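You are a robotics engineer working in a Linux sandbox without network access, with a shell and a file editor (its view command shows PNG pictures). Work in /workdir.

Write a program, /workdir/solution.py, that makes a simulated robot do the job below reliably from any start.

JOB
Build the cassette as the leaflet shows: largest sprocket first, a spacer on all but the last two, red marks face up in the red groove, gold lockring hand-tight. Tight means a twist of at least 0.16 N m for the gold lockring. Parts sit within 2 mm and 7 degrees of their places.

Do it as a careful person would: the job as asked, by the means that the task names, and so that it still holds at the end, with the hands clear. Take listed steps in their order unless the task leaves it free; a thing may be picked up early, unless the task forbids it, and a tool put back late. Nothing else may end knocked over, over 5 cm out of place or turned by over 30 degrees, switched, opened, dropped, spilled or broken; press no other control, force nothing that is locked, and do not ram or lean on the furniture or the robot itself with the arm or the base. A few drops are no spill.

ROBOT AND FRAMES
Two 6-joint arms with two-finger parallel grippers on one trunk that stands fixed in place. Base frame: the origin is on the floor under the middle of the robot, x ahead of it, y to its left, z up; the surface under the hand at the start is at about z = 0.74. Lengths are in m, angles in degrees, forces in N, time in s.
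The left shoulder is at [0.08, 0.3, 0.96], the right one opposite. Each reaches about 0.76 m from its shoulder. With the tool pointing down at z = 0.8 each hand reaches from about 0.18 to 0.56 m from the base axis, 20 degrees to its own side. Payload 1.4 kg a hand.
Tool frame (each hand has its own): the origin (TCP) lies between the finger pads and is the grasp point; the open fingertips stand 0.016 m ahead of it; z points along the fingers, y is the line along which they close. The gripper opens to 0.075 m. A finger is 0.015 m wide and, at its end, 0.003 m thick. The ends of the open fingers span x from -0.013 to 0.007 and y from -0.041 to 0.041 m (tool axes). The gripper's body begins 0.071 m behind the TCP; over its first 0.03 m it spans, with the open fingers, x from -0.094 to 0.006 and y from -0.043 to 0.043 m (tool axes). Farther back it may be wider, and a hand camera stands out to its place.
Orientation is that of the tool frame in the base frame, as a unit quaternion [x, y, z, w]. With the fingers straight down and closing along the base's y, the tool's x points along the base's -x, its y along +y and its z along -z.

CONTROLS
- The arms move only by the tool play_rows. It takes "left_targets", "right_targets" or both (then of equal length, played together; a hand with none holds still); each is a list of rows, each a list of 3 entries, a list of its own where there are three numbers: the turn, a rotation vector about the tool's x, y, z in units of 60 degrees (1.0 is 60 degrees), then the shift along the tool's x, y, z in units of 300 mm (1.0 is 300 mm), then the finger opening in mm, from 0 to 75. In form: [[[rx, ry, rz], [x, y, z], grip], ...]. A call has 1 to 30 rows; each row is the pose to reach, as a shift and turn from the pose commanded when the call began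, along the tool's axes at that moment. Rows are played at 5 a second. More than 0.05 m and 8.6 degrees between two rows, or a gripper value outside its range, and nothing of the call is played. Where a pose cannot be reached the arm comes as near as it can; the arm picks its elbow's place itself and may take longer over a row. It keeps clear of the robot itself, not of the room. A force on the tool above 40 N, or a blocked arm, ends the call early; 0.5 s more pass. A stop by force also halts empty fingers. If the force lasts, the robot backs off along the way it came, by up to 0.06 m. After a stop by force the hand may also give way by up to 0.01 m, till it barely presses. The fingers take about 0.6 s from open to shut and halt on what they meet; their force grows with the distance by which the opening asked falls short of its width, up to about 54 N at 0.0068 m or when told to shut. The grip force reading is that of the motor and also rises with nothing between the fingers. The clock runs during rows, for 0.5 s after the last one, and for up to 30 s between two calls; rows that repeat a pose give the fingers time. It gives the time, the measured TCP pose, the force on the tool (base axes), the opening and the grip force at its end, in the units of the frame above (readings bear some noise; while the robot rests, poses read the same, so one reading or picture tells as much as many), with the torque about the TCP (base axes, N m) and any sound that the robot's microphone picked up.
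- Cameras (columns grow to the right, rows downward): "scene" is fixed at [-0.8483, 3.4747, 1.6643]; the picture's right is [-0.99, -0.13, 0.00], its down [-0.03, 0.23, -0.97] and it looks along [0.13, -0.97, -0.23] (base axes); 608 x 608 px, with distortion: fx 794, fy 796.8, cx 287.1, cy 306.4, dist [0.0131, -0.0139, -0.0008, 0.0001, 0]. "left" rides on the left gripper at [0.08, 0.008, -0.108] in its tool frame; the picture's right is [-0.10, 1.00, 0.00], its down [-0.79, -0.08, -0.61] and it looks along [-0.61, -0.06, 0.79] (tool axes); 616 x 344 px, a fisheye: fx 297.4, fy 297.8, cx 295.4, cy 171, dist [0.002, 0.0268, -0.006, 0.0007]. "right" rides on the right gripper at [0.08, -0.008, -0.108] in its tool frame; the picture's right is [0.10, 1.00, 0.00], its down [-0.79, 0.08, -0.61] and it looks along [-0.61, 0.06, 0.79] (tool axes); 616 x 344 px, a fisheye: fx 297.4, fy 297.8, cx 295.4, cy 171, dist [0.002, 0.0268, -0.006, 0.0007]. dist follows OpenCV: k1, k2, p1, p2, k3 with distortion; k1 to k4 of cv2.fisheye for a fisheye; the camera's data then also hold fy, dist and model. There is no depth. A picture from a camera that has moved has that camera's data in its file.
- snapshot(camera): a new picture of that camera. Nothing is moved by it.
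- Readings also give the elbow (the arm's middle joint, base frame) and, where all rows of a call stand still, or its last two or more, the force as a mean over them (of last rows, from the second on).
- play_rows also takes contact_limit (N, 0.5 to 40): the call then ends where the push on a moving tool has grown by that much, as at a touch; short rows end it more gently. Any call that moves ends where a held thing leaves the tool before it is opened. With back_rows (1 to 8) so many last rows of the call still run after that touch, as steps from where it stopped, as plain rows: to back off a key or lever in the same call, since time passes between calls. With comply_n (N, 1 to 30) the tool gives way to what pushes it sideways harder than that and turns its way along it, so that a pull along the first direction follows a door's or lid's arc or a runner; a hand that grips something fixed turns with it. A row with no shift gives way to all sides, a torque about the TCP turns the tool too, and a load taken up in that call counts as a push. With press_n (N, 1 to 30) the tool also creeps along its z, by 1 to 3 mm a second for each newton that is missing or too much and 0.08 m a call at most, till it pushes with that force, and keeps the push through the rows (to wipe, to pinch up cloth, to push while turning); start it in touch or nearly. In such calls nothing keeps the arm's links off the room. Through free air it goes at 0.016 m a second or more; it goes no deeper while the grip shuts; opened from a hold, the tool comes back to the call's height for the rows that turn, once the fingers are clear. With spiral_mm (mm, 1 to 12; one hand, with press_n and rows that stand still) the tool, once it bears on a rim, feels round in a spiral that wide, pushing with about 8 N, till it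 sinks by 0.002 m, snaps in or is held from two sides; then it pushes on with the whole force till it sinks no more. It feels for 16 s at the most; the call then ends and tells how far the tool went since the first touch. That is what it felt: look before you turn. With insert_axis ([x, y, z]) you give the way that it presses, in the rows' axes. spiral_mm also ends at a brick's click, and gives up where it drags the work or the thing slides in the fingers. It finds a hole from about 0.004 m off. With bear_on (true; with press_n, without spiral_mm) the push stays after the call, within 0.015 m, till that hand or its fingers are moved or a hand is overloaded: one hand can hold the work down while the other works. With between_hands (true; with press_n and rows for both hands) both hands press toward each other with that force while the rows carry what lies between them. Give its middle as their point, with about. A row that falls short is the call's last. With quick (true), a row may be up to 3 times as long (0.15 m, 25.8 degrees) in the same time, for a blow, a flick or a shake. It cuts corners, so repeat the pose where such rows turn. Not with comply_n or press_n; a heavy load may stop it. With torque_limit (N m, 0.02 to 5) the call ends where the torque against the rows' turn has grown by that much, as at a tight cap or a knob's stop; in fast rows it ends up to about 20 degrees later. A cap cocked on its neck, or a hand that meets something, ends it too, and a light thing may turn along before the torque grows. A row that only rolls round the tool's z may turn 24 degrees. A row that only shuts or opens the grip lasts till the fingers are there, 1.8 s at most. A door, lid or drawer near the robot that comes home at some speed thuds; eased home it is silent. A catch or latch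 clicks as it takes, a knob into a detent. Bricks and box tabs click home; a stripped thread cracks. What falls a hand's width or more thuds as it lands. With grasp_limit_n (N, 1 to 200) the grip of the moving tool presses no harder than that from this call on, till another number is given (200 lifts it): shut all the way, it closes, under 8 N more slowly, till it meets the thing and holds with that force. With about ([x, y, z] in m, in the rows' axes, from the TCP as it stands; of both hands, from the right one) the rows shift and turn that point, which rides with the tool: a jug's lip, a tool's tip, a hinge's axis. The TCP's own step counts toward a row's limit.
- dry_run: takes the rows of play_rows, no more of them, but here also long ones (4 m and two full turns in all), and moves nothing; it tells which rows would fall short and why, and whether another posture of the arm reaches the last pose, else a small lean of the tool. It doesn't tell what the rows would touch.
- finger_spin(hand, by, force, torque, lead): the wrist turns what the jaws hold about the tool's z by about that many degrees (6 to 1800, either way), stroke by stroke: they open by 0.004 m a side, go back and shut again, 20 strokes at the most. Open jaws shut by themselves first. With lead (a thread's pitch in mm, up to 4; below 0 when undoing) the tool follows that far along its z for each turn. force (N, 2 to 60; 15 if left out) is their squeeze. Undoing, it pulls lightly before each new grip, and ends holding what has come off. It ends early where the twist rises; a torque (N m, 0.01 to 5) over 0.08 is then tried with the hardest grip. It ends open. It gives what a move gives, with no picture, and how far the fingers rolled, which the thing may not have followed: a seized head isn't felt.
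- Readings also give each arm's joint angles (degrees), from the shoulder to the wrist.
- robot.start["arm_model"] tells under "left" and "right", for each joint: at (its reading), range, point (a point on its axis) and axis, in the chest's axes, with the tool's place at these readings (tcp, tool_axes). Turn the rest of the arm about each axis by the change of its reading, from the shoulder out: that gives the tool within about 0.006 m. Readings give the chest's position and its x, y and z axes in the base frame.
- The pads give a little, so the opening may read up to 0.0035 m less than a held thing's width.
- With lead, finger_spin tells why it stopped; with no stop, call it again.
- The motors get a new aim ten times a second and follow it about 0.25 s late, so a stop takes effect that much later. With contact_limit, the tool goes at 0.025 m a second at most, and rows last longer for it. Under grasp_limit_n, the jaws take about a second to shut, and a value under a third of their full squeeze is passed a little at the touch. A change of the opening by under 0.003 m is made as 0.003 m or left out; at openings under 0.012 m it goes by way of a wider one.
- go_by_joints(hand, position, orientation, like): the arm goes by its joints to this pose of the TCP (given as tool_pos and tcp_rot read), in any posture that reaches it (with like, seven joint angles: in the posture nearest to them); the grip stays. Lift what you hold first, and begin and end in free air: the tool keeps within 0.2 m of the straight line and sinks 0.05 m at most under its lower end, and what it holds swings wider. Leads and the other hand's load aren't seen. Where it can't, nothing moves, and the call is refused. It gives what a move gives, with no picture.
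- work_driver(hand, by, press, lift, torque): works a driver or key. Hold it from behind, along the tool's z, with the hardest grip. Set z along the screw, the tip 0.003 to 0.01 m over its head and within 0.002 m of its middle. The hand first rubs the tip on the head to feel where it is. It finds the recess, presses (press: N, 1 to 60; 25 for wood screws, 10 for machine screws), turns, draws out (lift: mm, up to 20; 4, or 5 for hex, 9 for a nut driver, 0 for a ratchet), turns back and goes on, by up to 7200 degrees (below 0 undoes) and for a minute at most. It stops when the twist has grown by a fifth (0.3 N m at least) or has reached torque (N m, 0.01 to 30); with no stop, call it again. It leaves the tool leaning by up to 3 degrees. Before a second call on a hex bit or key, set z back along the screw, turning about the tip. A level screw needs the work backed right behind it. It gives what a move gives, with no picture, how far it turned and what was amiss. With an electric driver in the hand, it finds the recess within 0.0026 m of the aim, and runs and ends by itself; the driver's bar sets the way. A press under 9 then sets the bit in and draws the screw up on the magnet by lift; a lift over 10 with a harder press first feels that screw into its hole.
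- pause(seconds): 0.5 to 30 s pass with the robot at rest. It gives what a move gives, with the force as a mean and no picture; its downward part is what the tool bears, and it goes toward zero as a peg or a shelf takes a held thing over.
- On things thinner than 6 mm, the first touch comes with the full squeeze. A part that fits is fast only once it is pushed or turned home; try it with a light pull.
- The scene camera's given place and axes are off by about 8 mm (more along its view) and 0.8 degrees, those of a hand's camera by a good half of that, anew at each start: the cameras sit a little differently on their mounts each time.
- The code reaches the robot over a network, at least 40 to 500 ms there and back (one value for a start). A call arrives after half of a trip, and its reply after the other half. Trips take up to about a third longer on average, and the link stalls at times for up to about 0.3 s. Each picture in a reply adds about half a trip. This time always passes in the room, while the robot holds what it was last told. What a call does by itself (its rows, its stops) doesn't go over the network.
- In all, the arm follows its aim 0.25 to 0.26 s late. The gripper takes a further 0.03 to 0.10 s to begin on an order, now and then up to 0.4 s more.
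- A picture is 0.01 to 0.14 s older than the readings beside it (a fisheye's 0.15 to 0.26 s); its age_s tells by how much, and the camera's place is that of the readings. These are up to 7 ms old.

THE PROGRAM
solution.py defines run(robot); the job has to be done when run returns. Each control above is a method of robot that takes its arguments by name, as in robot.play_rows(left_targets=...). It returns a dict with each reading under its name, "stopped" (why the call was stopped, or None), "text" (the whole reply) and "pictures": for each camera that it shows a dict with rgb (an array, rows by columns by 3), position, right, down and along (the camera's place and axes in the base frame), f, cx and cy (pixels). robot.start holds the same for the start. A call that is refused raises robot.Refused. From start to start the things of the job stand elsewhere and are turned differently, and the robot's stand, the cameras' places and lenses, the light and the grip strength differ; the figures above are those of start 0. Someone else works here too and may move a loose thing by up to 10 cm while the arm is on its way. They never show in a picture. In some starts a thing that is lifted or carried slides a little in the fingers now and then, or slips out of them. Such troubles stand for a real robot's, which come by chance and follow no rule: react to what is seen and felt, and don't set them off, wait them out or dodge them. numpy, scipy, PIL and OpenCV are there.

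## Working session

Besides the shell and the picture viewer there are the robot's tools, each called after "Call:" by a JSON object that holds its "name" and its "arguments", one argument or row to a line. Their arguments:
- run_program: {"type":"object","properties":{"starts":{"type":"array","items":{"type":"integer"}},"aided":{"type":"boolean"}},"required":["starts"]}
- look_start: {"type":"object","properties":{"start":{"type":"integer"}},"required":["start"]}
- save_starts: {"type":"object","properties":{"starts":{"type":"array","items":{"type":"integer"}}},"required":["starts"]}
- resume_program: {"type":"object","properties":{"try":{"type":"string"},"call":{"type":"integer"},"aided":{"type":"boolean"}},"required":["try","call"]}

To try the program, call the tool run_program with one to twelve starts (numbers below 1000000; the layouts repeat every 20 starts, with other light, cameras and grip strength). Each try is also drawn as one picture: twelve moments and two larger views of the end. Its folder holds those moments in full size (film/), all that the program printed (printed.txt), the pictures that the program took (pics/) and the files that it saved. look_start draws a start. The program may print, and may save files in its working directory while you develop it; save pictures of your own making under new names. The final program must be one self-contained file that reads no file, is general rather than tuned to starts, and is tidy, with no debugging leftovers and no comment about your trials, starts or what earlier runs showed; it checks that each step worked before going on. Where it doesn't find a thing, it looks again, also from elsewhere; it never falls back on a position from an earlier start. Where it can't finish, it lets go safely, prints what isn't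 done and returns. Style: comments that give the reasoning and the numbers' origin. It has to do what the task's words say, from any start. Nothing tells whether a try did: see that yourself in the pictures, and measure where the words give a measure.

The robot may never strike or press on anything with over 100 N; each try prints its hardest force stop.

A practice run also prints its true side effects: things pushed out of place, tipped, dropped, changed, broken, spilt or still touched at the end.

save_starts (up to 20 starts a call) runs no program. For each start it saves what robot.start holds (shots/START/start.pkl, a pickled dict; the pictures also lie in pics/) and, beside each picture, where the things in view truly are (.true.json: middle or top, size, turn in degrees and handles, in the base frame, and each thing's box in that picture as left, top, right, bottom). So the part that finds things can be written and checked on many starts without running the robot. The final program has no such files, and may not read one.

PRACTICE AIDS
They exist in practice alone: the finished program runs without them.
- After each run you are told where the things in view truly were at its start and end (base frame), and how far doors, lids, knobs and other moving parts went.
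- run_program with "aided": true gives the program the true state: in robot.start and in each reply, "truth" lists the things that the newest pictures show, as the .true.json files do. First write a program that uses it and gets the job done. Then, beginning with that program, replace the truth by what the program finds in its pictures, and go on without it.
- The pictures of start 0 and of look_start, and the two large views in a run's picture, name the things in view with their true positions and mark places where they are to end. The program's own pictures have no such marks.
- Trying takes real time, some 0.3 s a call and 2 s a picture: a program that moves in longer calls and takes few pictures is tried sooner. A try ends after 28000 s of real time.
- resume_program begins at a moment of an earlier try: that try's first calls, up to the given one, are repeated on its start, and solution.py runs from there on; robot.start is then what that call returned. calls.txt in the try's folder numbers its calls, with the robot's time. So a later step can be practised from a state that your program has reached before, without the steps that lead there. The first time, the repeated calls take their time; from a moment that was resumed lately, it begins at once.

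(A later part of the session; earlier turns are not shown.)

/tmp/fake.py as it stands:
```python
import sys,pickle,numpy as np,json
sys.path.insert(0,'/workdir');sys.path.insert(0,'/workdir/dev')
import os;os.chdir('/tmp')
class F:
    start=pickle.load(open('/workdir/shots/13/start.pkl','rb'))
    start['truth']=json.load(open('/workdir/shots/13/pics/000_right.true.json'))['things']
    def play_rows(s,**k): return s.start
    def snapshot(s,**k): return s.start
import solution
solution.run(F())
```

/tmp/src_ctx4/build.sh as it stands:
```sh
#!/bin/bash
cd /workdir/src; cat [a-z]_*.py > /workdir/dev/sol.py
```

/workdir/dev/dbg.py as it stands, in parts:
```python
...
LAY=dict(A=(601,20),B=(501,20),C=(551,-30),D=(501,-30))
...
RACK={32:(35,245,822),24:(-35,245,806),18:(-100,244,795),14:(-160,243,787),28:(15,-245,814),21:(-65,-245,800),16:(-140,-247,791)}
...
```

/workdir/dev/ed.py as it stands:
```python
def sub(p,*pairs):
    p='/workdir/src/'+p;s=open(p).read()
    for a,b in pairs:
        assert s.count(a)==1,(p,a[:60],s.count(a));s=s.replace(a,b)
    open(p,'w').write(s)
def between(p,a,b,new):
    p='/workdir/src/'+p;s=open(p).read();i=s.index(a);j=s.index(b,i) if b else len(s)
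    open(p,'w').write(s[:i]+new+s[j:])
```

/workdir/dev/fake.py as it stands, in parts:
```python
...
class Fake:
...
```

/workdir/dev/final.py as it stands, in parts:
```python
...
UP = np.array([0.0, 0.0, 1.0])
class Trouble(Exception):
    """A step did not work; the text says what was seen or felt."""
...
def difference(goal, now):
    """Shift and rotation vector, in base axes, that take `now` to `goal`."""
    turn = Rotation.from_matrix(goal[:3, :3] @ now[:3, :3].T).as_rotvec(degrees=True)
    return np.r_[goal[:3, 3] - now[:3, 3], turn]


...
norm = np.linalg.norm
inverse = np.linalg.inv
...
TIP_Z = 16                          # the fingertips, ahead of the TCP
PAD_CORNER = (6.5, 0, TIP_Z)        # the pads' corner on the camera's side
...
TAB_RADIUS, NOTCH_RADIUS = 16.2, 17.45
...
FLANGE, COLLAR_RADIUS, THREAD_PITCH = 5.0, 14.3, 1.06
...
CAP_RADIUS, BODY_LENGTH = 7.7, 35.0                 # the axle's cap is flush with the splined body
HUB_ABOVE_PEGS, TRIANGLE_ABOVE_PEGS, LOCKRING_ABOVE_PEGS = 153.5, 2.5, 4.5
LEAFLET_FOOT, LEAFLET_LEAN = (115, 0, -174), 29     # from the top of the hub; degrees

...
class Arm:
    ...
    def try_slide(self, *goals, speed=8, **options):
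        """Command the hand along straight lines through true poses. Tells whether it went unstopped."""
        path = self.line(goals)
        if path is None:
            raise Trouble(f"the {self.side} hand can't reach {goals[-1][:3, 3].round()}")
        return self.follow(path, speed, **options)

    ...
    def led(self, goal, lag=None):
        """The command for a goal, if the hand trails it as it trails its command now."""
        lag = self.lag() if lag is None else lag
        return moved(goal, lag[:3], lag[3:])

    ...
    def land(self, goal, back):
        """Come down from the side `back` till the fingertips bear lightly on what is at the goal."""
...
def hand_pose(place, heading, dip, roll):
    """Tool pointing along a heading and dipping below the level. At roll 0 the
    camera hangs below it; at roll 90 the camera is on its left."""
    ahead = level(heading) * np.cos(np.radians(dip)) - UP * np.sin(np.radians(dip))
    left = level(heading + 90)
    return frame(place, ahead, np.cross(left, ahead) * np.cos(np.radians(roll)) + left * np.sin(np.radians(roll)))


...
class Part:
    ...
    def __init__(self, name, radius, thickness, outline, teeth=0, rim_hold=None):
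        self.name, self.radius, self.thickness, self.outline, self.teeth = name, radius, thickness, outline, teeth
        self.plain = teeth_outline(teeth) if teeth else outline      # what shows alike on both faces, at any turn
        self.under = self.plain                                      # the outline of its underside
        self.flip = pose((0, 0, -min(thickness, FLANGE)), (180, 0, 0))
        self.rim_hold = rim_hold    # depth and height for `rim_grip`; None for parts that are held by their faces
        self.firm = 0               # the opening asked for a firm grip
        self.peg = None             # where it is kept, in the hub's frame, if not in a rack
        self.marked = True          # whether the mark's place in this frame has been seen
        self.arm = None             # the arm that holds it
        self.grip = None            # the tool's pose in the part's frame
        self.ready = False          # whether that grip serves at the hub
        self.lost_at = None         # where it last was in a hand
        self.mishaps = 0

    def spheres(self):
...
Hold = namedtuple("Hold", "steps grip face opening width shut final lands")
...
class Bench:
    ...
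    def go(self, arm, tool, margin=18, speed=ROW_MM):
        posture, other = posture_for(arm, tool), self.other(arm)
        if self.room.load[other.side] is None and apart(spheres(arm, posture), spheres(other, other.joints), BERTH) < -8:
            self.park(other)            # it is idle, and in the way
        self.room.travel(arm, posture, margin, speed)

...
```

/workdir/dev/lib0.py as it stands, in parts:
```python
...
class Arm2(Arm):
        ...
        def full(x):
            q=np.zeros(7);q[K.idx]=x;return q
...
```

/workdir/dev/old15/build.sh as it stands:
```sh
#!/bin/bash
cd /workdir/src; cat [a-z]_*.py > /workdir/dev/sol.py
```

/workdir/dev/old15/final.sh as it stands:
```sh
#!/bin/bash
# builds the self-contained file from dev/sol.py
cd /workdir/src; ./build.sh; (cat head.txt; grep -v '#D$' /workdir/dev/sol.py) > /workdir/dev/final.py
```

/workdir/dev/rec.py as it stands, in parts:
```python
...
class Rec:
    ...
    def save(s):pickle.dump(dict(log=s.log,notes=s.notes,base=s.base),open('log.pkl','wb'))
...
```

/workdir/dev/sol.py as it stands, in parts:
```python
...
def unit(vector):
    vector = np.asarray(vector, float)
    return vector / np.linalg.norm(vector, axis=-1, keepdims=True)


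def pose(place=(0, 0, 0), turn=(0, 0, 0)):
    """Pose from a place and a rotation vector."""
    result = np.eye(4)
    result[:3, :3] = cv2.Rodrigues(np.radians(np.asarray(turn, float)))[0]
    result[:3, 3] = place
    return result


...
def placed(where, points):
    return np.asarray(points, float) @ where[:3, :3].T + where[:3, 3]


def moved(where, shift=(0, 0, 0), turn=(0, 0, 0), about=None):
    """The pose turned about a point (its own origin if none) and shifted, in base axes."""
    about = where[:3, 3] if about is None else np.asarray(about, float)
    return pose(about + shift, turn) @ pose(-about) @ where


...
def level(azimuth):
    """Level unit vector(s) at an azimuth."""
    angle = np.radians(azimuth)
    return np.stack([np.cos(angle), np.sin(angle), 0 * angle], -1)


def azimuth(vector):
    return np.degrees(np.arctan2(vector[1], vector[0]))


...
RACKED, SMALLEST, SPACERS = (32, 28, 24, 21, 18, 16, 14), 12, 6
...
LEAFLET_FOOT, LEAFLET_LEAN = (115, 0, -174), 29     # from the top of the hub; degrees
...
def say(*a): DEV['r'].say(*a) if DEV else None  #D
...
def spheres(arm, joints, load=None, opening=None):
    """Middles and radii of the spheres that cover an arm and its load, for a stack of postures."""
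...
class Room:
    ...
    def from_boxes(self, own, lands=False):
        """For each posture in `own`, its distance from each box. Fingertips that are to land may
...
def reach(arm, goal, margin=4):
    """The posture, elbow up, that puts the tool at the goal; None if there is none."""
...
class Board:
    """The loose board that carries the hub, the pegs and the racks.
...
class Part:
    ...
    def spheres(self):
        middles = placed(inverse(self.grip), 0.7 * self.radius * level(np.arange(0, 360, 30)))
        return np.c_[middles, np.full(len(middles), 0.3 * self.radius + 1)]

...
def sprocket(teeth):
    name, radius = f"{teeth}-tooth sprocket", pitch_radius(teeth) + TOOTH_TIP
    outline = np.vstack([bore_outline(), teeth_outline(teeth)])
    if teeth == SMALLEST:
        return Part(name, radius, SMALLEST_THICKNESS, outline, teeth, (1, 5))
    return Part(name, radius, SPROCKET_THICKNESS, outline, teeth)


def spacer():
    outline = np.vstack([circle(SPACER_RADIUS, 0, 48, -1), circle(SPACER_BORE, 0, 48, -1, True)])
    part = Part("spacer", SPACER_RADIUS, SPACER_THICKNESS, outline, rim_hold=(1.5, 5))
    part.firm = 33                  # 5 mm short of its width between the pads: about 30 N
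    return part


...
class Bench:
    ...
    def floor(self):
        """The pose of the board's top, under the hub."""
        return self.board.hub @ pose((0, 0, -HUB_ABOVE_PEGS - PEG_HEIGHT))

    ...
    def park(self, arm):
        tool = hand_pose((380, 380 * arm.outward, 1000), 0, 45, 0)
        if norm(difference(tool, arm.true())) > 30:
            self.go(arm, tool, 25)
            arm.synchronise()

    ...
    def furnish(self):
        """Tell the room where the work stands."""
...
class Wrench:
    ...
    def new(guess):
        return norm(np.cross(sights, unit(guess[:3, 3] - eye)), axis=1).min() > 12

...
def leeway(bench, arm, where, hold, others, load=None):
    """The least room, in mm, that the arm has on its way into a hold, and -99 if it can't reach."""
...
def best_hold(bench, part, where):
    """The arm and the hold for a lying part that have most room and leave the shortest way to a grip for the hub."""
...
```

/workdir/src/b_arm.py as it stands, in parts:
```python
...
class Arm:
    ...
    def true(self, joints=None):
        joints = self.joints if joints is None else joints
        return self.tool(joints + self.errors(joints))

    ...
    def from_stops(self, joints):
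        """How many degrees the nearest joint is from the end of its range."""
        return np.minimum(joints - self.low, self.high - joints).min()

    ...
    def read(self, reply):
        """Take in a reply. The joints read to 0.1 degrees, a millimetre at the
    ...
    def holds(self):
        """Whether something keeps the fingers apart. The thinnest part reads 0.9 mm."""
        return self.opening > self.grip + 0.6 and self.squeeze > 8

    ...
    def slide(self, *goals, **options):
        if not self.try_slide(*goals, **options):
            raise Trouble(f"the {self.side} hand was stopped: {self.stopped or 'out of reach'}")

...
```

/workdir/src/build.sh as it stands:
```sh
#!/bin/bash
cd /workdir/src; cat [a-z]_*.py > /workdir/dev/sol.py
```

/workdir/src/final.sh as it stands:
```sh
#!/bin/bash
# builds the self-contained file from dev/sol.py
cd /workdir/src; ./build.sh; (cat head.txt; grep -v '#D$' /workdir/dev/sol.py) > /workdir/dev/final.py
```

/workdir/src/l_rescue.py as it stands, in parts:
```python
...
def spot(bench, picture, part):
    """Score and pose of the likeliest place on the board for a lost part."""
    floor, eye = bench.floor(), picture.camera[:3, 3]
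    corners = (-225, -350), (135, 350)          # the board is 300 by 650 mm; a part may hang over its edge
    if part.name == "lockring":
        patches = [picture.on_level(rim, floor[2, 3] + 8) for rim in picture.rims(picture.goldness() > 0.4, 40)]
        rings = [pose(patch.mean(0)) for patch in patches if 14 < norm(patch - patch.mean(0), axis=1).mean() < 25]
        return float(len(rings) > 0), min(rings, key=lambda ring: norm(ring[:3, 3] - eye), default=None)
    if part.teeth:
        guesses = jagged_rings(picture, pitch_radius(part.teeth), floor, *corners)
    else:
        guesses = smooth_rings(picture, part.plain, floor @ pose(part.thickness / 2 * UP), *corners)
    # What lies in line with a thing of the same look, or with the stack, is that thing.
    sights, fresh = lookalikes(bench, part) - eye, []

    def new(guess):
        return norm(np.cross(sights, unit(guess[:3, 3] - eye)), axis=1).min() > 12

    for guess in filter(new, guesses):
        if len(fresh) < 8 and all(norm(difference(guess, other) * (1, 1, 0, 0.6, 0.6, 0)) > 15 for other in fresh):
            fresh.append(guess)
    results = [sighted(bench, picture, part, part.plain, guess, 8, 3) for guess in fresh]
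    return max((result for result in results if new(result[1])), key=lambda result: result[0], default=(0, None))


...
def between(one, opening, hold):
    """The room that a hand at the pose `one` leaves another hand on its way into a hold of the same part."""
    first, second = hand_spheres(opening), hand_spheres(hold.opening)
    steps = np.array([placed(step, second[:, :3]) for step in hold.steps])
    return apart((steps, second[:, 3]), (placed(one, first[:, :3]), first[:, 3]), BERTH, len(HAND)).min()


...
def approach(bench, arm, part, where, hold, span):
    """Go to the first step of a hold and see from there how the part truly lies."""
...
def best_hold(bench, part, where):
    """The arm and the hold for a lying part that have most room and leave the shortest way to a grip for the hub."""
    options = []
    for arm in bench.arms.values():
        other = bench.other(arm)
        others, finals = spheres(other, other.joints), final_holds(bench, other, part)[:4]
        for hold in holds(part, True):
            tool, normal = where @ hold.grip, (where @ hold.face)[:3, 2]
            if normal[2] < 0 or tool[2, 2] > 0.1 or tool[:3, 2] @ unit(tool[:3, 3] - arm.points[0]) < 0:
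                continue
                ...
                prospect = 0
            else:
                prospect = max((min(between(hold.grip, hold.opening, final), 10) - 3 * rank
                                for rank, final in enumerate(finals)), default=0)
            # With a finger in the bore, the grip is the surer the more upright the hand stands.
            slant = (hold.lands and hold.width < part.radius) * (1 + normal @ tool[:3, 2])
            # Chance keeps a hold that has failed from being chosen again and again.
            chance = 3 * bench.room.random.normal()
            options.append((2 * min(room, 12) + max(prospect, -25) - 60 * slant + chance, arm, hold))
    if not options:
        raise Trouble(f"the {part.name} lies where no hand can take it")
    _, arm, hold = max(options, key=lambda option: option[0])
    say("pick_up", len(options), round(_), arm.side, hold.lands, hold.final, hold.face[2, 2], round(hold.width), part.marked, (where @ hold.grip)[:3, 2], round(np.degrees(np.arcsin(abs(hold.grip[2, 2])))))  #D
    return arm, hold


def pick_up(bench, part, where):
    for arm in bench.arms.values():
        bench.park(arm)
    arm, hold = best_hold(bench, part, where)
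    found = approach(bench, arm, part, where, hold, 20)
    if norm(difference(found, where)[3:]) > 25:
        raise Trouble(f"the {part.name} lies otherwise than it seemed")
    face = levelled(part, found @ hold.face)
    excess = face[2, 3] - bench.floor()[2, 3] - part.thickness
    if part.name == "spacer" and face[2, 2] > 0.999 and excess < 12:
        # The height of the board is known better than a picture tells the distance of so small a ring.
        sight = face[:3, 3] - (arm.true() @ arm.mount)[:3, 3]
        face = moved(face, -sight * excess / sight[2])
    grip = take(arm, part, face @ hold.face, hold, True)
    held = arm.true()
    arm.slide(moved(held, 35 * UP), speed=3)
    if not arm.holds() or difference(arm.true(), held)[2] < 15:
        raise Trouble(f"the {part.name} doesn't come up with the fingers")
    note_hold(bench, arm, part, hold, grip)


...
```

```bash
cd /workdir; sed -n 1,49p dev/rec.py | cut -c1-200; cat dev/mk.py | cut -c1-200; cat dev/inject.py | cut -c1-200
```

```text
"""Dev harness: records every call (pictures are in the try's pics folder)."""
import sys,pickle,os,threading,time,traceback,glob,json
import numpy as np,cv2
cv2.setNumThreads(0)
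np.set_printoptions(suppress=True,linewidth=220,precision=2)
def watchdog(sec,rec=None):
    def bark():
        print('WATCHDOG',flush=True)
        if rec:rec.save()
        os._exit(3)
    t=threading.Timer(sec,bark);t.daemon=True;t.start();return t
def strip(r):
    r=dict(r);r['pictures']={c:{k:v for k,v in p.items() if k!='rgb'} for c,p in r.get('pictures',{}).items()};return r
class Rec:
    def __init__(s,robot,base=0):
        s.robot=robot;s.start=robot.start;s.Refused=robot.Refused;s.log=[('start',{},strip(robot.start))];s.base=base;s.truth={};s.notes=[];s.out=open('log.txt','w');s.t0=time.time()
    def __getattr__(s,name):
        if name.startswith('__'):raise AttributeError(name)
        f=getattr(s.robot,name)
        def g(**kw):
            r=f(**kw);s.log.append((name,kw,strip(r)));s.last=r
            if 'truth' in r and name=='snapshot':s.truth={t['name']+('' if t['name']!='cassette spacer' else str(i)):t for i,t in enumerate(r['truth'])}
            for k in r:
                if not any(w in k for w in('joint','elbow','tool_pos','tcp_rot','opening','force','torque','chest','time','text','taken','truth','pictures','stopped','arm_model')):s.say('NEWKEY',k,str
            if r.get('stopped'):s.say('STOPPED',r['stopped'],r['text'].split(chr(10))[0][:200])
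            return r
        return g
    @property
    def n(s):return s.base+len(s.log)-1
    def say(s,*a):print(f'[{s.n}]',*a,file=s.out,flush=True)
    def note(s,kind,**kw):s.notes.append(dict(kind=kind,n=s.n,**kw))
    def save(s):pickle.dump(dict(log=s.log,notes=s.notes,base=s.base),open('log.pkl','wb'))
def main(robot,fn,limit=900,base=0):
    rec=Rec(robot,base);w=watchdog(limit,rec)
    try:fn(rec)
    except Exception:
        rec.say(traceback.format_exc());print(traceback.format_exc()[-200:])
    finally:
        w.cancel();rec.save();print('calls',rec.n,'real',round(time.time()-rec.t0),'cpu',round(time.process_time()))
def load(run):
    d=glob.glob(f'/workdir/runs/{run}*')[0];D=pickle.load(open(d+'/log.pkl','rb'));D['dir']=d;return D
def reply(D,n):
    i=n-D['base'];r=dict(D['log'][i][2]);r['pictures']={c:dict(p) for c,p in r['pictures'].items()}
    if 'files' not in D:
        fs=sorted(glob.glob(D['dir']+'/pics/*.png'),key=lambda f:int(os.path.basename(f).split('_')[0]));sn=[k for k,e in enumerate(D['log']) if e[0]=='snapshot']
        D['files']=dict(zip(sn,fs[len(fs)-len(sn):]))
    for c,p in r['pictures'].items():
        p['rgb']=cv2.imread(D['files'][i] if i else f"{D['dir']}/pics/000_{c}.png")[...,::-1].copy()
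    return r
"""Packs rec + sol + hook into one self-contained solution.py that keeps the development logs."""
import subprocess;subprocess.run('/workdir/src/build.sh')
src={n:open(f'/workdir/dev/{n}.py').read() for n in('rec','sol','hook')}
src['hook']=src['hook'].replace("import sys;sys.path.insert(0,'/workdir/dev')","import sys")
open('/workdir/solution.py','w').write('import sys,types\nSOURCES='+repr(src)+'''
for name,text in SOURCES.items():
    if name not in sys.modules:
        sys.modules[name]=module=types.ModuleType(name);exec(compile(text,name+'.py','exec'),module.__dict__)
rec,sol,hook=(sys.modules[n] for n in SOURCES)
def job(r):
    hook.hook(r);sol.run(r)
def run(robot):rec.main(robot,job,10000)
''')
import sys;sys.path.insert(0,'/workdir/dev')
from hook import *
TODO=set()
def arm_drops(r,bench,rng):
    plain=sol.Room.travel
    def travel(room,a,goal,margin=20,speed=40):
        part=bench.carried
        if part is None or part.arm is not a or id(part) not in TODO:return plain(room,a,goal,margin,speed)
        TODO.discard(id(part))
        path=[a.joints]+(room.route(a,goal,(12,18,0)) or room.route(a,goal,(12,18,-40)))
        W=np.vstack([np.linspace(p,q,int(norm(q-p)/2)+2)[1:] for p,q in zip(path,path[1:])]);k=int(rng.uniform(0,1)*len(W))
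        if k:a.follow(list(W[:k+1:4]),25,rest=1)
        g=a.grip;a.set_grip(min(a.opening+8,75));say('DROP',part.name,k,len(W),a.true()[:3,3]);a.set_grip(g)
        raise Trouble('injected drop')
    sol.Room.travel=travel
```

```bash
cd /workdir && cat > dev/dead.py <<'E'
"""map of places where a flat part has no hold: dead.py LAYOUT part(0 spacer,1 lockring,teeth) stage(next sprocket) step"""
import sys,os,time;sys.path[:0]=['/workdir','/workdir/dev']
from fake import *;import sol
from dbg import LAY,RACK
np.set_printoptions(suppress=True,linewidth=220,precision=1)
def init(s,A=None,P=None):
    s.hub=pose(H+(0,0,919));s.marks={t:np.array([x,y,z+20.7-919]) for t,(x,y,z) in RACK.items()};s.lockring=np.array([-145,-42,768-919.]);s.triangle=np.array([-40,0,-151.])
    s.pegs=[np.array([x,y,-153.5]) for x,y in[(x,y) for x in(-155,-80,-5) for y in(122,-122)]+[(-145,42)]]
sol.Board.__init__=init
def bench(L,stage):
    global H
    H=np.r_[LAY[L],0.];H[0]=502
    F=Fake(13);b=sol.Bench(F);b.board=sol.Board();b.leaflet=b.board.hub@pose(LEAFLET_FOOT,(0,29,0))
    b.racked={n for n in RACKED if n<=stage};b.top=-35+4.8*len([n for n in RACKED if n>stage])-3;b.furnish()
    for a in b.arms.values():a.slide(moved(a.true(),(-40,0,90)),speed=30);b.park(a)
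    return b
def free(b,part,w):
    pts=placed(w,np.vstack([r*level(np.arange(0,360,10)) for r in np.linspace(0,part.radius-1,6)]));bx=b.room.boxes.pop('board');g=b.room.from_boxes((pts,np.zeros(len(pts)))).min();b.room.boxes['board']=bx
    return g>.01
if __name__=='__main__':
    b=bench(sys.argv[1],int(sys.argv[3]));t=int(sys.argv[2]);part=sprocket(t) if t>1 else (spacer,lockring)[t]();st=int(sys.argv[4]);sg=int(sys.argv[5])
    xs=range(-190,96,st);print('     '+''.join(str(abs(x)//100) for x in xs));print('     '+''.join(str(abs(x)//10%10) for x in xs))
    for y in range(8,300,st):
        row=''
        for x in xs:
            w=b.floor()@pose((x,sg*y,part.thickness))
            if not free(b,part,w):row+=' ';continue
            try:a,h=best_hold(b,part,w);row+='.' if h.final else 'o' if h.width>part.radius else 'w'
            except Trouble:row+='#'
        print(f'{sg*y:4d} {row}',flush=True)
E
(timeout 560 python dev/dead.py D 0 14 20 -1 > /tmp/d1.txt 2>&1) & (timeout 560 python dev/dead.py D 0 24 20 1 > /tmp/d2.txt 2>&1); wait; paste /tmp/d1.txt /tmp/d2.txt
```

```text
     111110000000000	     111110000000000
     975319753113579	     975319753113579
  -8 ..  ..        #	   8 .   ..        #
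 -28 .    .        #	  28 .    .        #
 -48 .    .        w	  48      .        w
 -68 .   ..        w	  68 .    .        w
 -88 .  ..  .w  .ww.	  88 .  ..  w.  .w..
-108             ...	 108             ...
-128             ...	 128             ...
-148 .          ....	 148 .          ....
-168 ...............	 168 .........ww....
-188 ...............	 188 .........ww....
-208 ..  ..  ..  ...	 208 .  w  #  ww  ..
-228 ..  .   .   ...	 228 .  #  #      w.
-248 ..  .   .   ...	 248 .  #  #      w.
-268 ..  .   .   ...	 268 .  #  #      w.
-288 ..  ..  ..  ...	 288 .  w  w  ow  ..
```

```bash
cd /workdir && cat > dev/dead2.py <<'E'
import sys;sys.path[:0]=['/workdir/dev']
from dead import *
b=bench('D',14);part=spacer()
for xy in eval(sys.argv[1]):
  w=b.floor()@pose((*xy,3));out=[]
  for arm in b.arms.values():
    other=b.other(arm);others=spheres(other,other.joints)
    for hold in holds(part,True):
        tool,normal=w@hold.grip,(w@hold.face)[:3,2]
        if normal[2]<0 or tool[2,2]>.1:continue
        dot=tool[:3,2]@unit(tool[:3,3]-arm.points[0])
        P=[reach(arm,w@s,2.5) for s in hold.steps]
        if any(p is None for p in P):continue
        own=spheres(arm,np.array(P),None,hold.opening);d=b.room.from_boxes(own,True);names=list(b.room.boxes)
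        k=np.argsort(d.min(0))[:3]
        out.append((round(leeway(b,arm,w,hold,others),1),arm.side,round(azimuth(tool[:3,2])),round(np.degrees(np.arcsin(-tool[2,2]))),round(hold.width),(tool[:2,3]-w[:2,3]).round(),round(dot,2),[(names[i],int(d[:,i].argmin()),round(d[:,i].min(),1)) for i in k],round(arm.from_stops(np.array(P)))))
  print(xy)
  for o in sorted(out,key=lambda o:-o[0])[:7]:print(*o)
E
timeout 250 python dev/dead2.py "[(16,-86),(-42,-88),(13,-84)]" | sed 's/np.float64//g'; awk '$1>=385 && $1<=425' runs/034_start118/calls.txt | tr '\n' ';'
```

```text
(16, -86)
1.1 right 105 45 42 [ 2. -6.] 0.28 [('stack', 1, (1.1)), (('peg', 5), 2, (1.8)), ('plate', 2, (12.3))] 20
-2.0 right -30 90 4 [-10. -16.] 0.3 [(('peg', 5), 2, (-2.0)), ('stack', 2, (2.7)), ('plate', 2, (21.2))] 17
-2.0 right -15 90 4 [ -5. -18.] 0.3 [(('peg', 5), 2, (-2.0)), ('stack', 0, (1.2)), ('plate', 2, (19.8))] 12
-3.0 right 45 45 4 [  9. -18.] 0.82 [('stack', 1, (-3.0)), (('rack', 21), 2, (2.8)), (('peg', 5), 2, (8.9))] 67
-3.1 right 90 45 42 [ 0. -7.] 0.45 [('stack', 1, (-3.1)), (('rack', 28), 2, (0.1)), (('peg', 5), 2, (6.6))] 44
-3.8 right 60 45 4 [ 13. -15.] 0.72 [('stack', 1, (-3.8)), (('rack', 21), 2, (4.4)), (('peg', 5), 2, (10.1))] 57
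-4.5 right 90 45 4 [-19.  -7.] 0.47 [('stack', 1, (-4.5)), (('rack', 28), 2, (2.7)), (('peg', 5), 2, (6.6))] 44
(-42, -88)
7.0 right 15 45 4 [ -2. -20.] 0.9 [('stack', 1, (7.0)), (('peg', 5), 2, (7.6)), (('peg', 1), 2, (10.0))] 45
5.3 left 0 45 4 [ -7. -19.] 0.63 [('stack', 1, (5.3)), (('peg', 3), 2, (7.0)), (('peg', 1), 2, (12.7))] 37
5.3 right 0 45 4 [ -7. -19.] 0.85 [('stack', 1, (5.3)), (('peg', 3), 2, (7.0)), (('peg', 1), 2, (12.7))] 47
5.0 right 75 45 4 [-20.  -2.] 0.67 [('stack', 1, (5.0)), (('peg', 3), 2, (10.4)), (('rack', 21), 2, (13.8))] 50
2.2 left -15 45 4 [-11. -16.] 0.75 [('stack', 1, (2.2)), (('peg', 3), 2, (2.3)), ('plate', 2, (17.7))] 53
2.2 right -15 45 4 [-11. -16.] 0.76 [('stack', 1, (2.2)), (('peg', 3), 2, (2.3)), ('plate', 2, (17.7))] 51
2.2 right -75 78 4 [-19.  -3.] 0.3 [('stack', 1, (2.2)), (('peg', 3), 2, (3.1)), ('plate', 2, (19.8))] 19
(13, -84)
-2.0 right -30 90 4 [-10. -16.] 0.3 [(('peg', 5), 2, (-2.0)), ('stack', 0, (2.3)), ('plate', 2, (19.7))] 18
-2.0 right -15 90 4 [ -5. -18.] 0.3 [(('peg', 5), 2, (-2.0)), ('stack', 0, (-1.7)), ('plate', 2, (18.3))] 13
-2.3 right 105 45 42 [ 2. -6.] 0.28 [('stack', 1, (-2.3)), (('peg', 5), 2, (3.0)), ('plate', 2, (10.3))] 21
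-4.1 right 90 45 42 [ 0. -7.] 0.46 [('stack', 1, (-4.1)), (('rack', 28), 2, (0.1)), (('peg', 5), 2, (8.9))] 44
-5.1 right 45 45 4 [  9. -18.] 0.82 [('stack', 1, (-5.1)), (('rack', 21), 2, (4.6)), (('peg', 5), 2, (8.9))] 66
-6.3 right 0 90 4 [ -0. -19.] 0.3 [('stack', 0, (-6.3)), (('peg', 5), 2, (-2.0)), ('plate', 2, (16.7))] 5
-6.4 right 75 35 42 [-2. -8.] 0.64 [('board', 2, (-6.4)), ('stack', 1, (4.0)), (('peg', 5), 2, (9.4))] 40
385 957.4 s play_rows;386 958.3 s go_by_joints;387 964.3 s play_rows;388 964.5 s snapshot;389 969.1 s play_rows;390 969.3 s snapshot;391 976.0 s play_rows;392 977.0 s go_by_joints;393 985.6 s play_rows;394 985.9 s snapshot;395 989.9 s play_rows;396 992.2 s play_rows;397 997.3 s play_rows;398 1001.6 s play_rows;399 1002.5 s go_by_joints;400 1008.3 s play_rows;401 1008.5 s snapshot;402 1013.7 s play_rows;403 1013.9 s snapshot;404 1020.8 s play_rows;405 1021.7 s go_by_joints;406 1028.7 s play_rows;407 1028.9 s snapshot;408 1031.7 s play_rows;409 1033.6 s play_rows;410 1038.0 s play_rows;411 1041.5 s play_rows;412 1042.4 s go_by_joints;413 1047.5 s play_rows;414 1047.7 s snapshot;415 1052.4 s play_rows;416 1052.6 s snapshot;417 1058.0 s play_rows;418 1058.9 s go_by_joints;419 1069.1 s play_rows;420 1069.3 s snapshot;421 1074.0 s play_rows;422 1074.2 s snapshot;423 1079.6 s play_rows;424 1080.5 s go_by_joints;425 1090.1 s play_rows;
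```

```bash
cd /workdir && python - <<'E'
from PIL import Image,ImageDraw
import json,numpy as np
N=[439,441,446,453,455,459,467,469,520,524,531,533]
W=Image.new('RGB',(616*3,344*4))
for i,n in enumerate(N):
    im=Image.open(f'runs/034_start118/pics/{n}_right.png').convert('RGB');ImageDraw.Draw(im).text((5,5),str(n),fill=(255,255,0));W.paste(im,(616*(i%3),344*(i//3)))
W.save('view/a.png')
print(open('runs/034_start118/pics/446_right.json').read()[:600])
E
```

```text
{"position": [0.5165, -0.2729, 0.839], "right": [-0.9855, -0.0886, -0.1448], "down": [-0.1563, 0.1414, 0.9776], "along": [-0.0661, 0.986, -0.1532], "f": 297.4, "cx": 295.4, "cy": 171.0, "fy": 297.8, "dist": [0.002, 0.0268, -0.006, 0.0007], "model": "fisheye", "age_s": 0.2}
```

View /workdir/view/a.png

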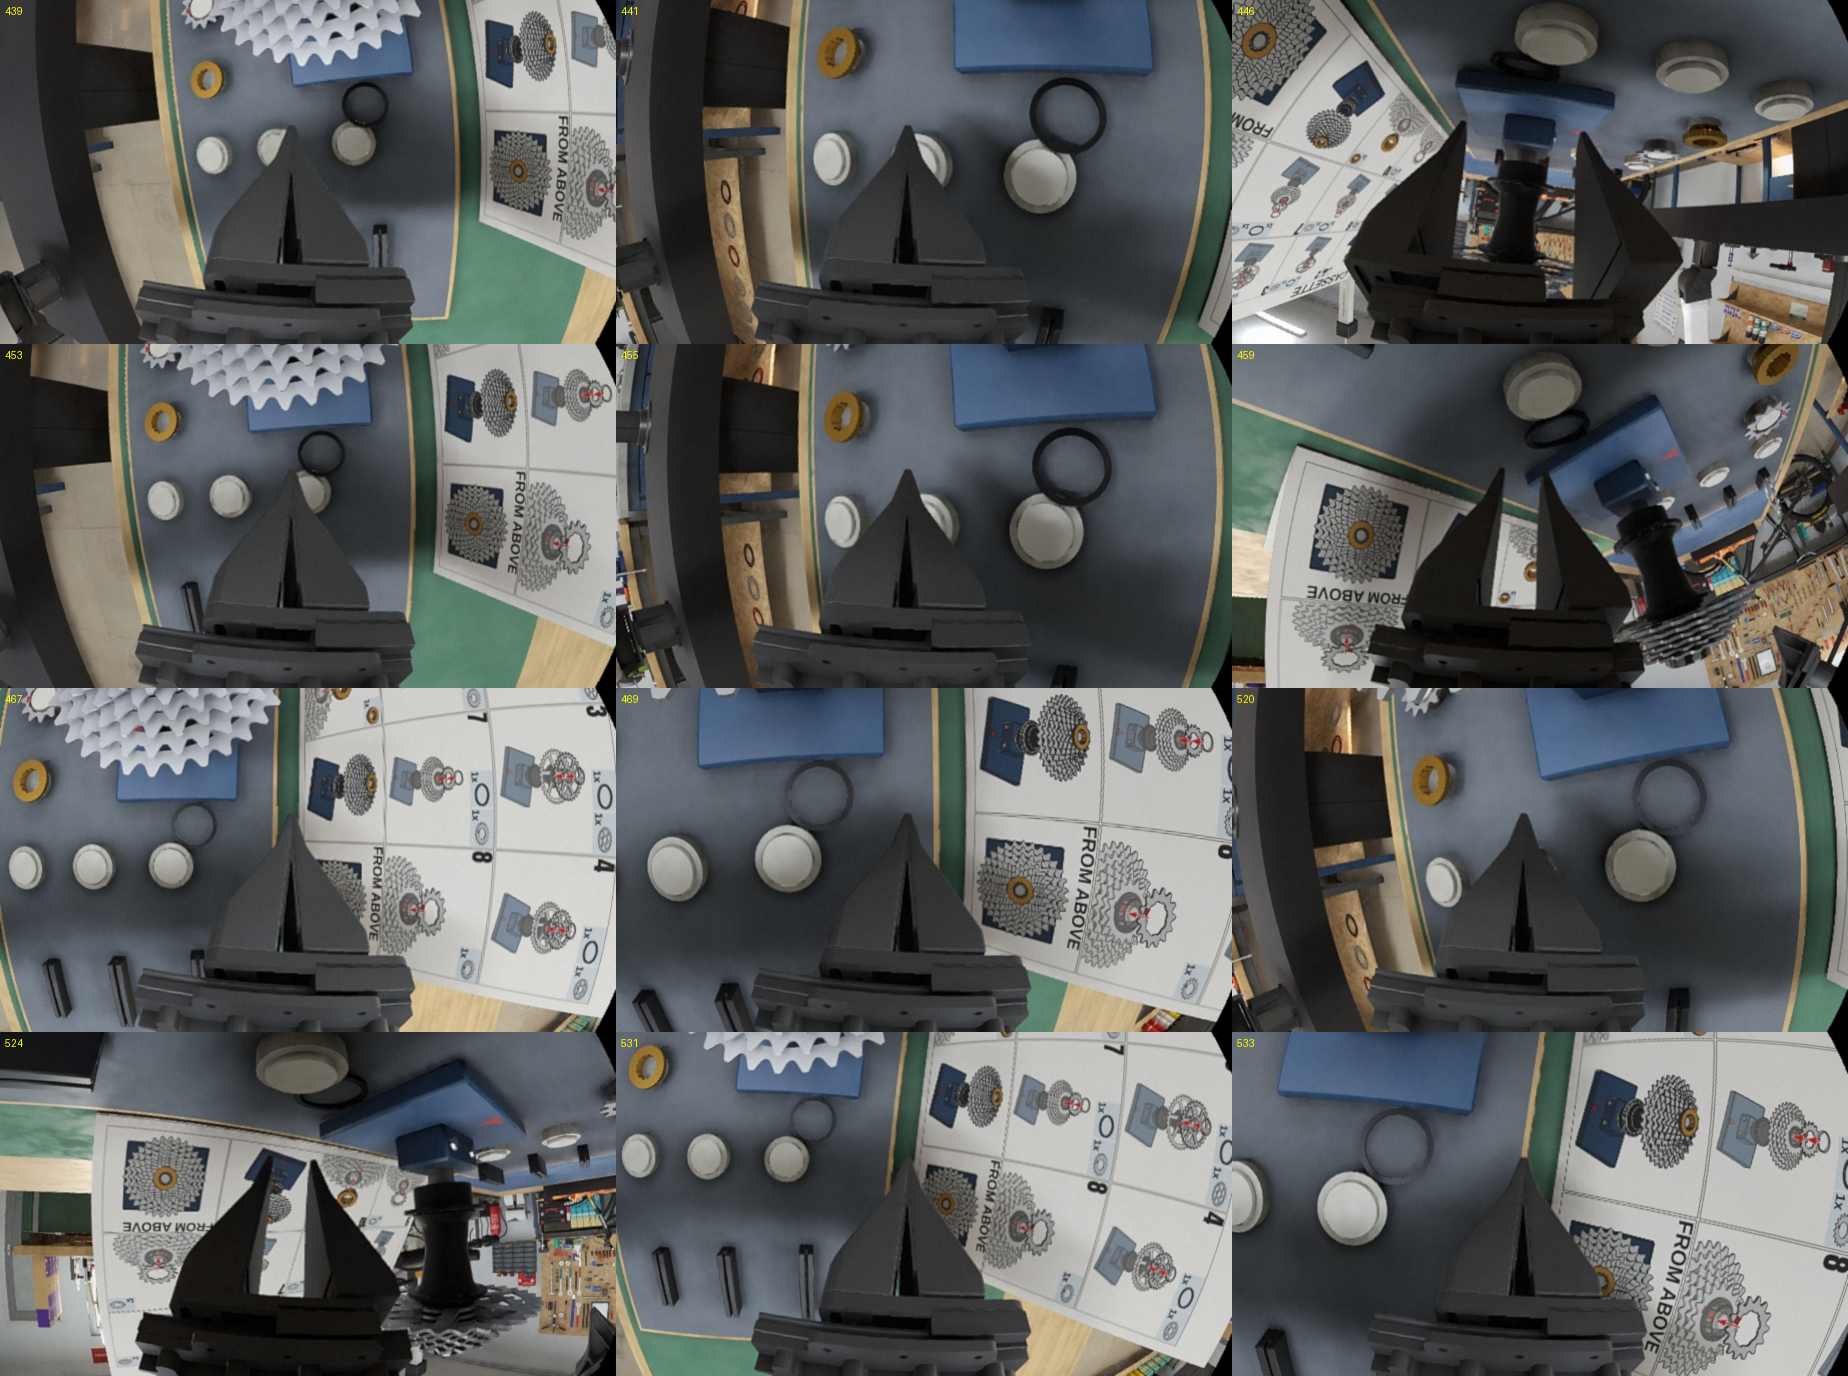

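```bash
cd /workdir && cp -r src dev/old16
PYTHONPATH=/workdir/dev python - <<'E'
from ed import *
sub('a_const.py',("LEAFLET_FOOT, LEAFLET_LEAN","BOARD_LOW, BOARD_HIGH = np.array([-205, -325]), np.array([95, 325])        # its corners, from the hub's axis\nLEAFLET_FOOT, LEAFLET_LEAN"))
sub('h_parts.py',("        self.mishaps = 0\n","        self.fumbled = False        # whether the last try at picking it up off the board failed\n        self.mishaps = 0\n"))
sub('l_rescue.py',
 ("    corners = (-225, -350), (135, 350)          # the board is 300 by 650 mm; a part may hang over its edge\n",
  "    corners = BOARD_LOW - (20, 25), BOARD_HIGH + (40, 25)       # a part may hang over the edge\n"),
 ('    """The arm and the hold for a lying part that have most room and leave the shortest way to a grip for the hub."""',
  '    """Room, arm and hold for a lying part: with most room, and the shortest way on to a grip for the hub."""'),
 ("- 60 * slant + chance, arm, hold))","- 60 * slant + chance, room, arm, hold))"))
between('l_rescue.py','    if not options:\n        raise Trouble(f"the {part.name} lies where no hand','    found = approach(bench, arm, part, where, hold, 20)','''    say("best_hold", len(options))  #D
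    return max(options, key=lambda option: option[0], default=(0, 0, None, None))[1:]


def room_round(bench, part, places, height):
    """For each place on the board, the room round a part that lies flat there, up to that height."""
    rises = np.linspace(2, height, 10)[:, None] * UP
    gaps = bench.room.from_boxes((places[..., None, :] + rises, np.full(len(rises), part.radius)))
    return np.delete(gaps, list(bench.room.boxes).index("board"), -1).min(-1)


def ways_out(bench, part, start):
    """Straight ways over the board that lead a part to more room, and the merit of each."""
    ways = np.array([length * level(bearing) for length in (20, 35, 50, 70) for bearing in range(0, 360, 15)])
    beside = room_round(bench, part, start + np.linspace(0, 1, 8)[:, None, None] * ways, 10)
    # A hand needs room up to the height of the stack, and no more than 20 mm of it.
    height = bench.board.hub[2, 3] - BODY_LENGTH - start[2]
    gains = np.minimum(room_round(bench, part, start + ways, height), 20) - room_round(bench, part, start, height)
    ends = placed(inverse(bench.board.hub), start + ways)[:, :2]
    # The part may brush along what it meets, and its middle stays well on the board.
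    good = ((gains > 6) & (beside.min(0) > np.minimum(beside[0], 0) - 4)
            & ((ends > BOARD_LOW + 30) & (ends < BOARD_HIGH - 30)).all(1))
    return sorted(zip((gains - norm(ways, axis=1) / 10)[good], ways[good]), key=lambda entry: -entry[0])


def drag(bench, part, where):
    """Put the shut fingertips into a lying part's bore and draw it to more room. Tells whether there was a way."""
    floor, random, middle = bench.floor()[2, 3], bench.room.random, placed(where, -part.thickness / 2 * UP)
    start, normal = np.r_[middle[:2], floor], where[:3, 2] * np.sign(where[2, 2])
    # The tips go as deep as the bore's lowest point; in the narrow lockring, as deep as its flange.
    # What seems to lie less than 9 mm above the board lies on it, for a picture tells heights no better.
    rise = middle[2] - part.thickness / 2 - TAB_RADIUS * norm(normal[:2]) - floor
    rise, least = rise * (rise > 9), max(part.thickness - FLANGE, 0)
    ways, options = ways_out(bench, part, start)[:8], []
    for arm in bench.arms.values() if ways else ():
        others = spheres(bench.other(arm), bench.other(arm).joints)
        for _ in range(500):
            merit, way = ways[random.integers(len(ways))]
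            tool = hand_pose((0, 0, 0), *random.uniform((-120, 35, -110), (120, 90, 110)))
            corners = placed(tool, [(x, y, TIP_Z) for x in (-8, PAD_CORNER[0]) for y in (-3, 3)])
            tool = moved(tool, start + (rise + least) * UP - np.r_[corners[:, :2].mean(0), corners[:, 2].min()])
            if tool[:3, 2] @ normal > -0.55 or tool[:3, 2] @ unit(start - arm.points[0]) < 0.2:
                continue
            # The tips cross about 12 mm of the bore before they take the part along.
            end = moved(tool, way + 12 * unit(way) - rise * UP)
            steps = [moved(tool, 22 * UP) @ pose(-25 * UP), moved(tool, 22 * UP), tool, moved(end, 22 * UP), end]
            room = leeway(bench, arm, np.eye(4), Hold(steps, tool, None, 0, None, None, False, True), others)
            if room > 2:
                options.append((2 * min(room, 12) + merit, arm, steps, way))
    say("drag", len(ways), len(options), placed(inverse(bench.board.hub), start), round(rise))  #D
    if not options:
        return False
    _, arm, (entry, above, tool, _, end), way = max(options, key=lambda option: option[0])
    say("dragging", arm.side, way, tool[:3, 2], tool[:3, 0], round(max(o[0] for o in options)))  #D
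    arm.grip = 0
    bench.go(arm, entry, 12)
    arm.slide(arm.led(above))
    arm.land(tool, UP)
    say("landed", difference(arm.true(), tool), arm.force)  #D
    # The board itself begins to slide at about 14 N.
    arm.try_slide(arm.led(moved(end, -3 * UP)), speed=4, contact_limit=9)
    say("dragged", difference(arm.true(), end), arm.force, arm.stopped)  #D
    part.lost_at = middle + way
    out = moved(arm.true(), 22 * UP - 6 * unit(way))
    arm.slide(out, out @ pose(-25 * UP), speed=6)
    return True


def pick_up(bench, part, where):
    for arm in bench.arms.values():
        bench.park(arm)
    room, arm, hold = best_hold(bench, part, where)
    say("pick_up", round(room), part.fumbled, hold and (arm.side, hold.lands, hold.final, hold.face[2, 2], round(hold.width), part.marked, (where @ hold.grip)[:3, 2]))  #D
    # The arms' places are good to some 5 mm, so a hold with less room is a last resort.
    if (room < 5 or part.fumbled) and drag(bench, part, where):
        part.fumbled = False
        raise Trouble(f"the {part.name} had to be drawn into the open")
    if hold is None:
        raise Trouble(f"the {part.name} lies where no hand can take it")
    part.fumbled = True
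''')
sub('l_rescue.py',("        raise Trouble(f\"the {part.name} doesn't come up with the fingers\")\n","        raise Trouble(f\"the {part.name} doesn't come up with the fingers\")\n    part.fumbled = False\n"))
E
src/final.sh; python dev/names.py dev/final.py
cat > dev/dead3.py <<'E'
"""random lying poses: share with a roomy hold / with a drag: dead3.py part stage seed count"""
import sys;sys.path[:0]=['/workdir/dev']
from dead import *
t,stage=int(sys.argv[1]),int(sys.argv[2]);rng=np.random.default_rng(int(sys.argv[3]));b=bench('D',stage);part=sprocket(t) if t>1 else (spacer,lockring)[t]()
if t>12:b.racked.discard(t);b.furnish()
L=[];sol.say=lambda *a:L.append(a)
fixed=eval(sys.argv[5]) if len(sys.argv)>5 else []
for it in range(int(sys.argv[4])):
    for _ in range(3000):
        tilt=rng.choice([0,0,8,15,25,45]) if t>12 else rng.choice([0,0,18]) if t!=1 else 0
        xy=rng.uniform((-170,-290),(70,290)) if t>12 else np.array([rng.choice([-155,-80,-5]),rng.choice([-122,122])])+rng.normal(size=2)*35
        if it<len(fixed):xy,tilt=fixed[it],0
        w=b.floor()@pose(np.r_[xy,part.thickness+part.radius*np.sin(np.radians(tilt))],tilt*level(rng.uniform(0,360)))
        if free(b,part,w) and (not tilt or not free(b,part,moved(w,turn=-difference(w,pose())[3:],shift=-part.radius*np.sin(np.radians(tilt))*UP))) or it<len(fixed):break
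    for a in b.arms.values():b.park(a)
    room,arm,hold=best_hold(b,part,w);L.clear();t0=time.time();res=''
    if room<5:
        try:
            res=drag(b,part,w)
            if res:
                for a in b.arms.values():b.park(a)
                res=('then',round(best_hold(b,part,pose(np.r_[part.lost_at[:2],b.floor()[2,3]+part.thickness]))[0]))
        except Trouble as e:res=str(e)
        print(t,np.round(xy),tilt,'room',round(room),res,[l[1:3] for l in L if l[0] in('drag','dragging')],f'{time.time()-t0:.0f}s',flush=True)
print('of',sys.argv[4])
E
(timeout 500 python dev/dead3.py 0 14 1 40 "[(16,-86),(13,84),(-26,-86),(77,0)]" > /tmp/d1.txt 2>&1) & (timeout 200 python dev/dead3.py 0 24 2 30; timeout 300 python dev/dead3.py 21 21 2 40) > /tmp/d2.txt 2>&1; wait; cat /tmp/d1.txt /tmp/d2.txt | sed 's/array//g' | cut -c1-150
```

```text
unused globals {'run'}
unused attrs set() methods {'__init__'}
0 [ 16 -86] 0 room 1 ('then', 8) [(5, 16), ('right', ([ 43.3, -25. ,   0. ]))] 10s
0 [13 84] 0 room 0 ('then', 11) [(8, 19), ('left', ([49.5, 49.5,  0. ]))] 11s
0 [-26 -86] 0 room 4 False [(0, 0)] 0s
0 [77  0] 0 room 0 False [(0, 0)] 0s
0 [-120.   96.] 0 room 1 ('then', 16) [(2, 124), ('right', ([ 24.7, -24.7,   0. ]))] 6s
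0 [-79.  74.] 0 room 4 False [(0, 0)] 0s
0 [ 70. -90.] 0 room 3 ('then', 9) [(8, 41), ('right', ([-10. , -17.3,   0. ]))] 11s
0 [-47.  90.] 0 room 1 ('then', 3) [(1, 87), ('left', ([-43.3, -25. ,   0. ]))] 7s
0 [-46. -90.] 0 room 2 False [(0, 0)] 0s
of 40
of 30
21 [-120.  -35.] 45 room 0 ('then', 12) [(8, 26), ('left', ([17.5, 30.3,  0. ]))] 4s
21 [  55. -106.] 25 room 5 ('then', 20) [(3, 43), ('right', ([ -0., -70.,   0.]))] 8s
of 40
```

```bash
cd /workdir && PYTHONPATH=/workdir/dev python - <<'E'
from ed import *
sub('l_rescue.py',
 ('''    """For each place on the board, the room round a part that lies flat there, up to that height."""''',
  '''    """For a part that lies flat at each of these places: its distances from the two nearest things, up to that height."""'''),
 ('''list(bench.room.boxes).index("board"), -1).min(-1)''','''list(bench.room.boxes).index("board"), -1), -1)[..., :2]'''),
 ("    return np.delete(gaps,","    return np.sort(np.delete(gaps,"))
between('l_rescue.py','    ways = np.array([length * level(bearing)','    return sorted(zip((gains','''    ways = np.array([length * level(bearing) for length in (20, 35, 50, 70, 100) for bearing in range(0, 360, 15)])
    # Led by its bore, the part swings round what stands up to 10 mm in its way, but it would wedge between two things.
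    beside = np.minimum(room_round(bench, part, start + np.linspace(0, 1, 15)[:, None, None] * ways, 10), 10).sum(-1)
    # A hand needs room up to the height of the stack, and no more than 20 mm of it.
    height = bench.board.hub[2, 3] - BODY_LENGTH - start[2]
    gains = np.minimum(room_round(bench, part, start + ways, height)[:, 0], 20) - room_round(bench, part, start, height)[0]
    ends = placed(inverse(bench.board.hub), start + ways)[:, :2]
    on_board = ((ends > BOARD_LOW + 20) & (ends < BOARD_HIGH - 20)).all(1)
    good = on_board & (gains > 6) & (beside.min(0) > np.minimum(beside[0], 0) - 1.5)
''')
E
src/final.sh; cat dev/hook.py | cut -c1-200; ls -t dev/*.py | head -14 | tr '\n' ' '; grep -l thaw runs/*/solution.py dev/*.py | tail -4; grep -c STATE runs/033_start112/log.txt; grep -E "STATE done(5|11|12|13|14)" runs/033_start11[0-4]/log.txt
(timeout 200 python dev/dead3.py 0 14 1 8 "[(16,-86),(13,84),(-26,-86),(77,0),(-79,74),(-47,90),(-46,-90),(-20,-30)]" > /tmp/d1.txt 2>&1); cat /tmp/d1.txt | sed 's/array//g' | cut -c1-150
```

```text
import sys;sys.path.insert(0,'/workdir/dev')
import rec,sol
from sol import *
def hook(r):
    sol.DEV['r']=r;plain=sol.Arm.look
    def look(a):
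        p=plain(a);p.n=r.n;r.note('look',h=a.side,tag=sys._getframe(1).f_code.co_name,q=a.joints.copy(),cmd=a.command.copy(),opening=a.opening,camera=p.camera.copy(),tool=p.tool.copy(),focal=p.focal);
    sol.Arm.look=look
    sol.DEV['freeze']=lambda obj,tag:rec.freeze(r,obj,tag)
dev/final.py dev/sol.py dev/dead3.py dev/dead2.py dev/dead.py dev/solution_034.py dev/fake5.py dev/names.py dev/fake.py dev/solution_033.py dev/mk.py dev/cock.py dev/fake2.py dev/peg2.py dev/rec.py
dev/seat.py
dev/solution_033.py
dev/touch.py
23
runs/033_start110/log.txt:[204] STATE done5
runs/033_start110/log.txt:[361] STATE done11
runs/033_start110/log.txt:[388] STATE done12
runs/033_start110/log.txt:[413] STATE done13
runs/033_start110/log.txt:[439] STATE done14
runs/033_start111/log.txt:[346] STATE done5
runs/033_start111/log.txt:[510] STATE done11
runs/033_start111/log.txt:[540] STATE done12
runs/033_start111/log.txt:[564] STATE done13
runs/033_start111/log.txt:[588] STATE done14
runs/033_start112/log.txt:[194] STATE done5
runs/033_start112/log.txt:[338] STATE done11
runs/033_start112/log.txt:[509] STATE done12
runs/033_start112/log.txt:[534] STATE done13
runs/033_start112/log.txt:[559] STATE done14
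runs/033_start113/log.txt:[196] STATE done5
runs/033_start113/log.txt:[340] STATE done11
runs/033_start113/log.txt:[363] STATE done12
runs/033_start113/log.txt:[388] STATE done13
runs/033_start113/log.txt:[412] STATE done14
runs/033_start114/log.txt:[202] STATE done5
runs/033_start114/log.txt:[347] STATE done11
runs/033_start114/log.txt:[372] STATE done12
runs/033_start114/log.txt:[397] STATE done13
runs/033_start114/log.txt:[421] STATE done14
0 [ 16 -86] 0 room 1 ('then', 8) [(8, 17), ('right', ([ 43.3, -25. ,   0. ]))] 12s
0 [13 84] 0 room 0 ('then', 11) [(8, 18), ('left', ([49.5, 49.5,  0. ]))] 12s
0 [-26 -86] 0 room 4 ('then', 5) [(1, 57), ('right', ([-67.6,  18.1,   0. ]))] 9s
0 [77  0] 0 room 0 False [(0, 0)] 0s
0 [-79  74] 0 room 4 False [(0, 0)] 0s
0 [-47  90] 0 room 1 ('then', 3) [(1, 69), ('left', ([-43.3, -25. ,   0. ]))] 7s
0 [-46 -90] 0 room 2 ('then', 3) [(1, 94), ('left', ([-43.3,  25. ,   0. ]))] 9s
0 [-20 -30] 0 room 0 False [(8, 0)] 5s
of 8
```

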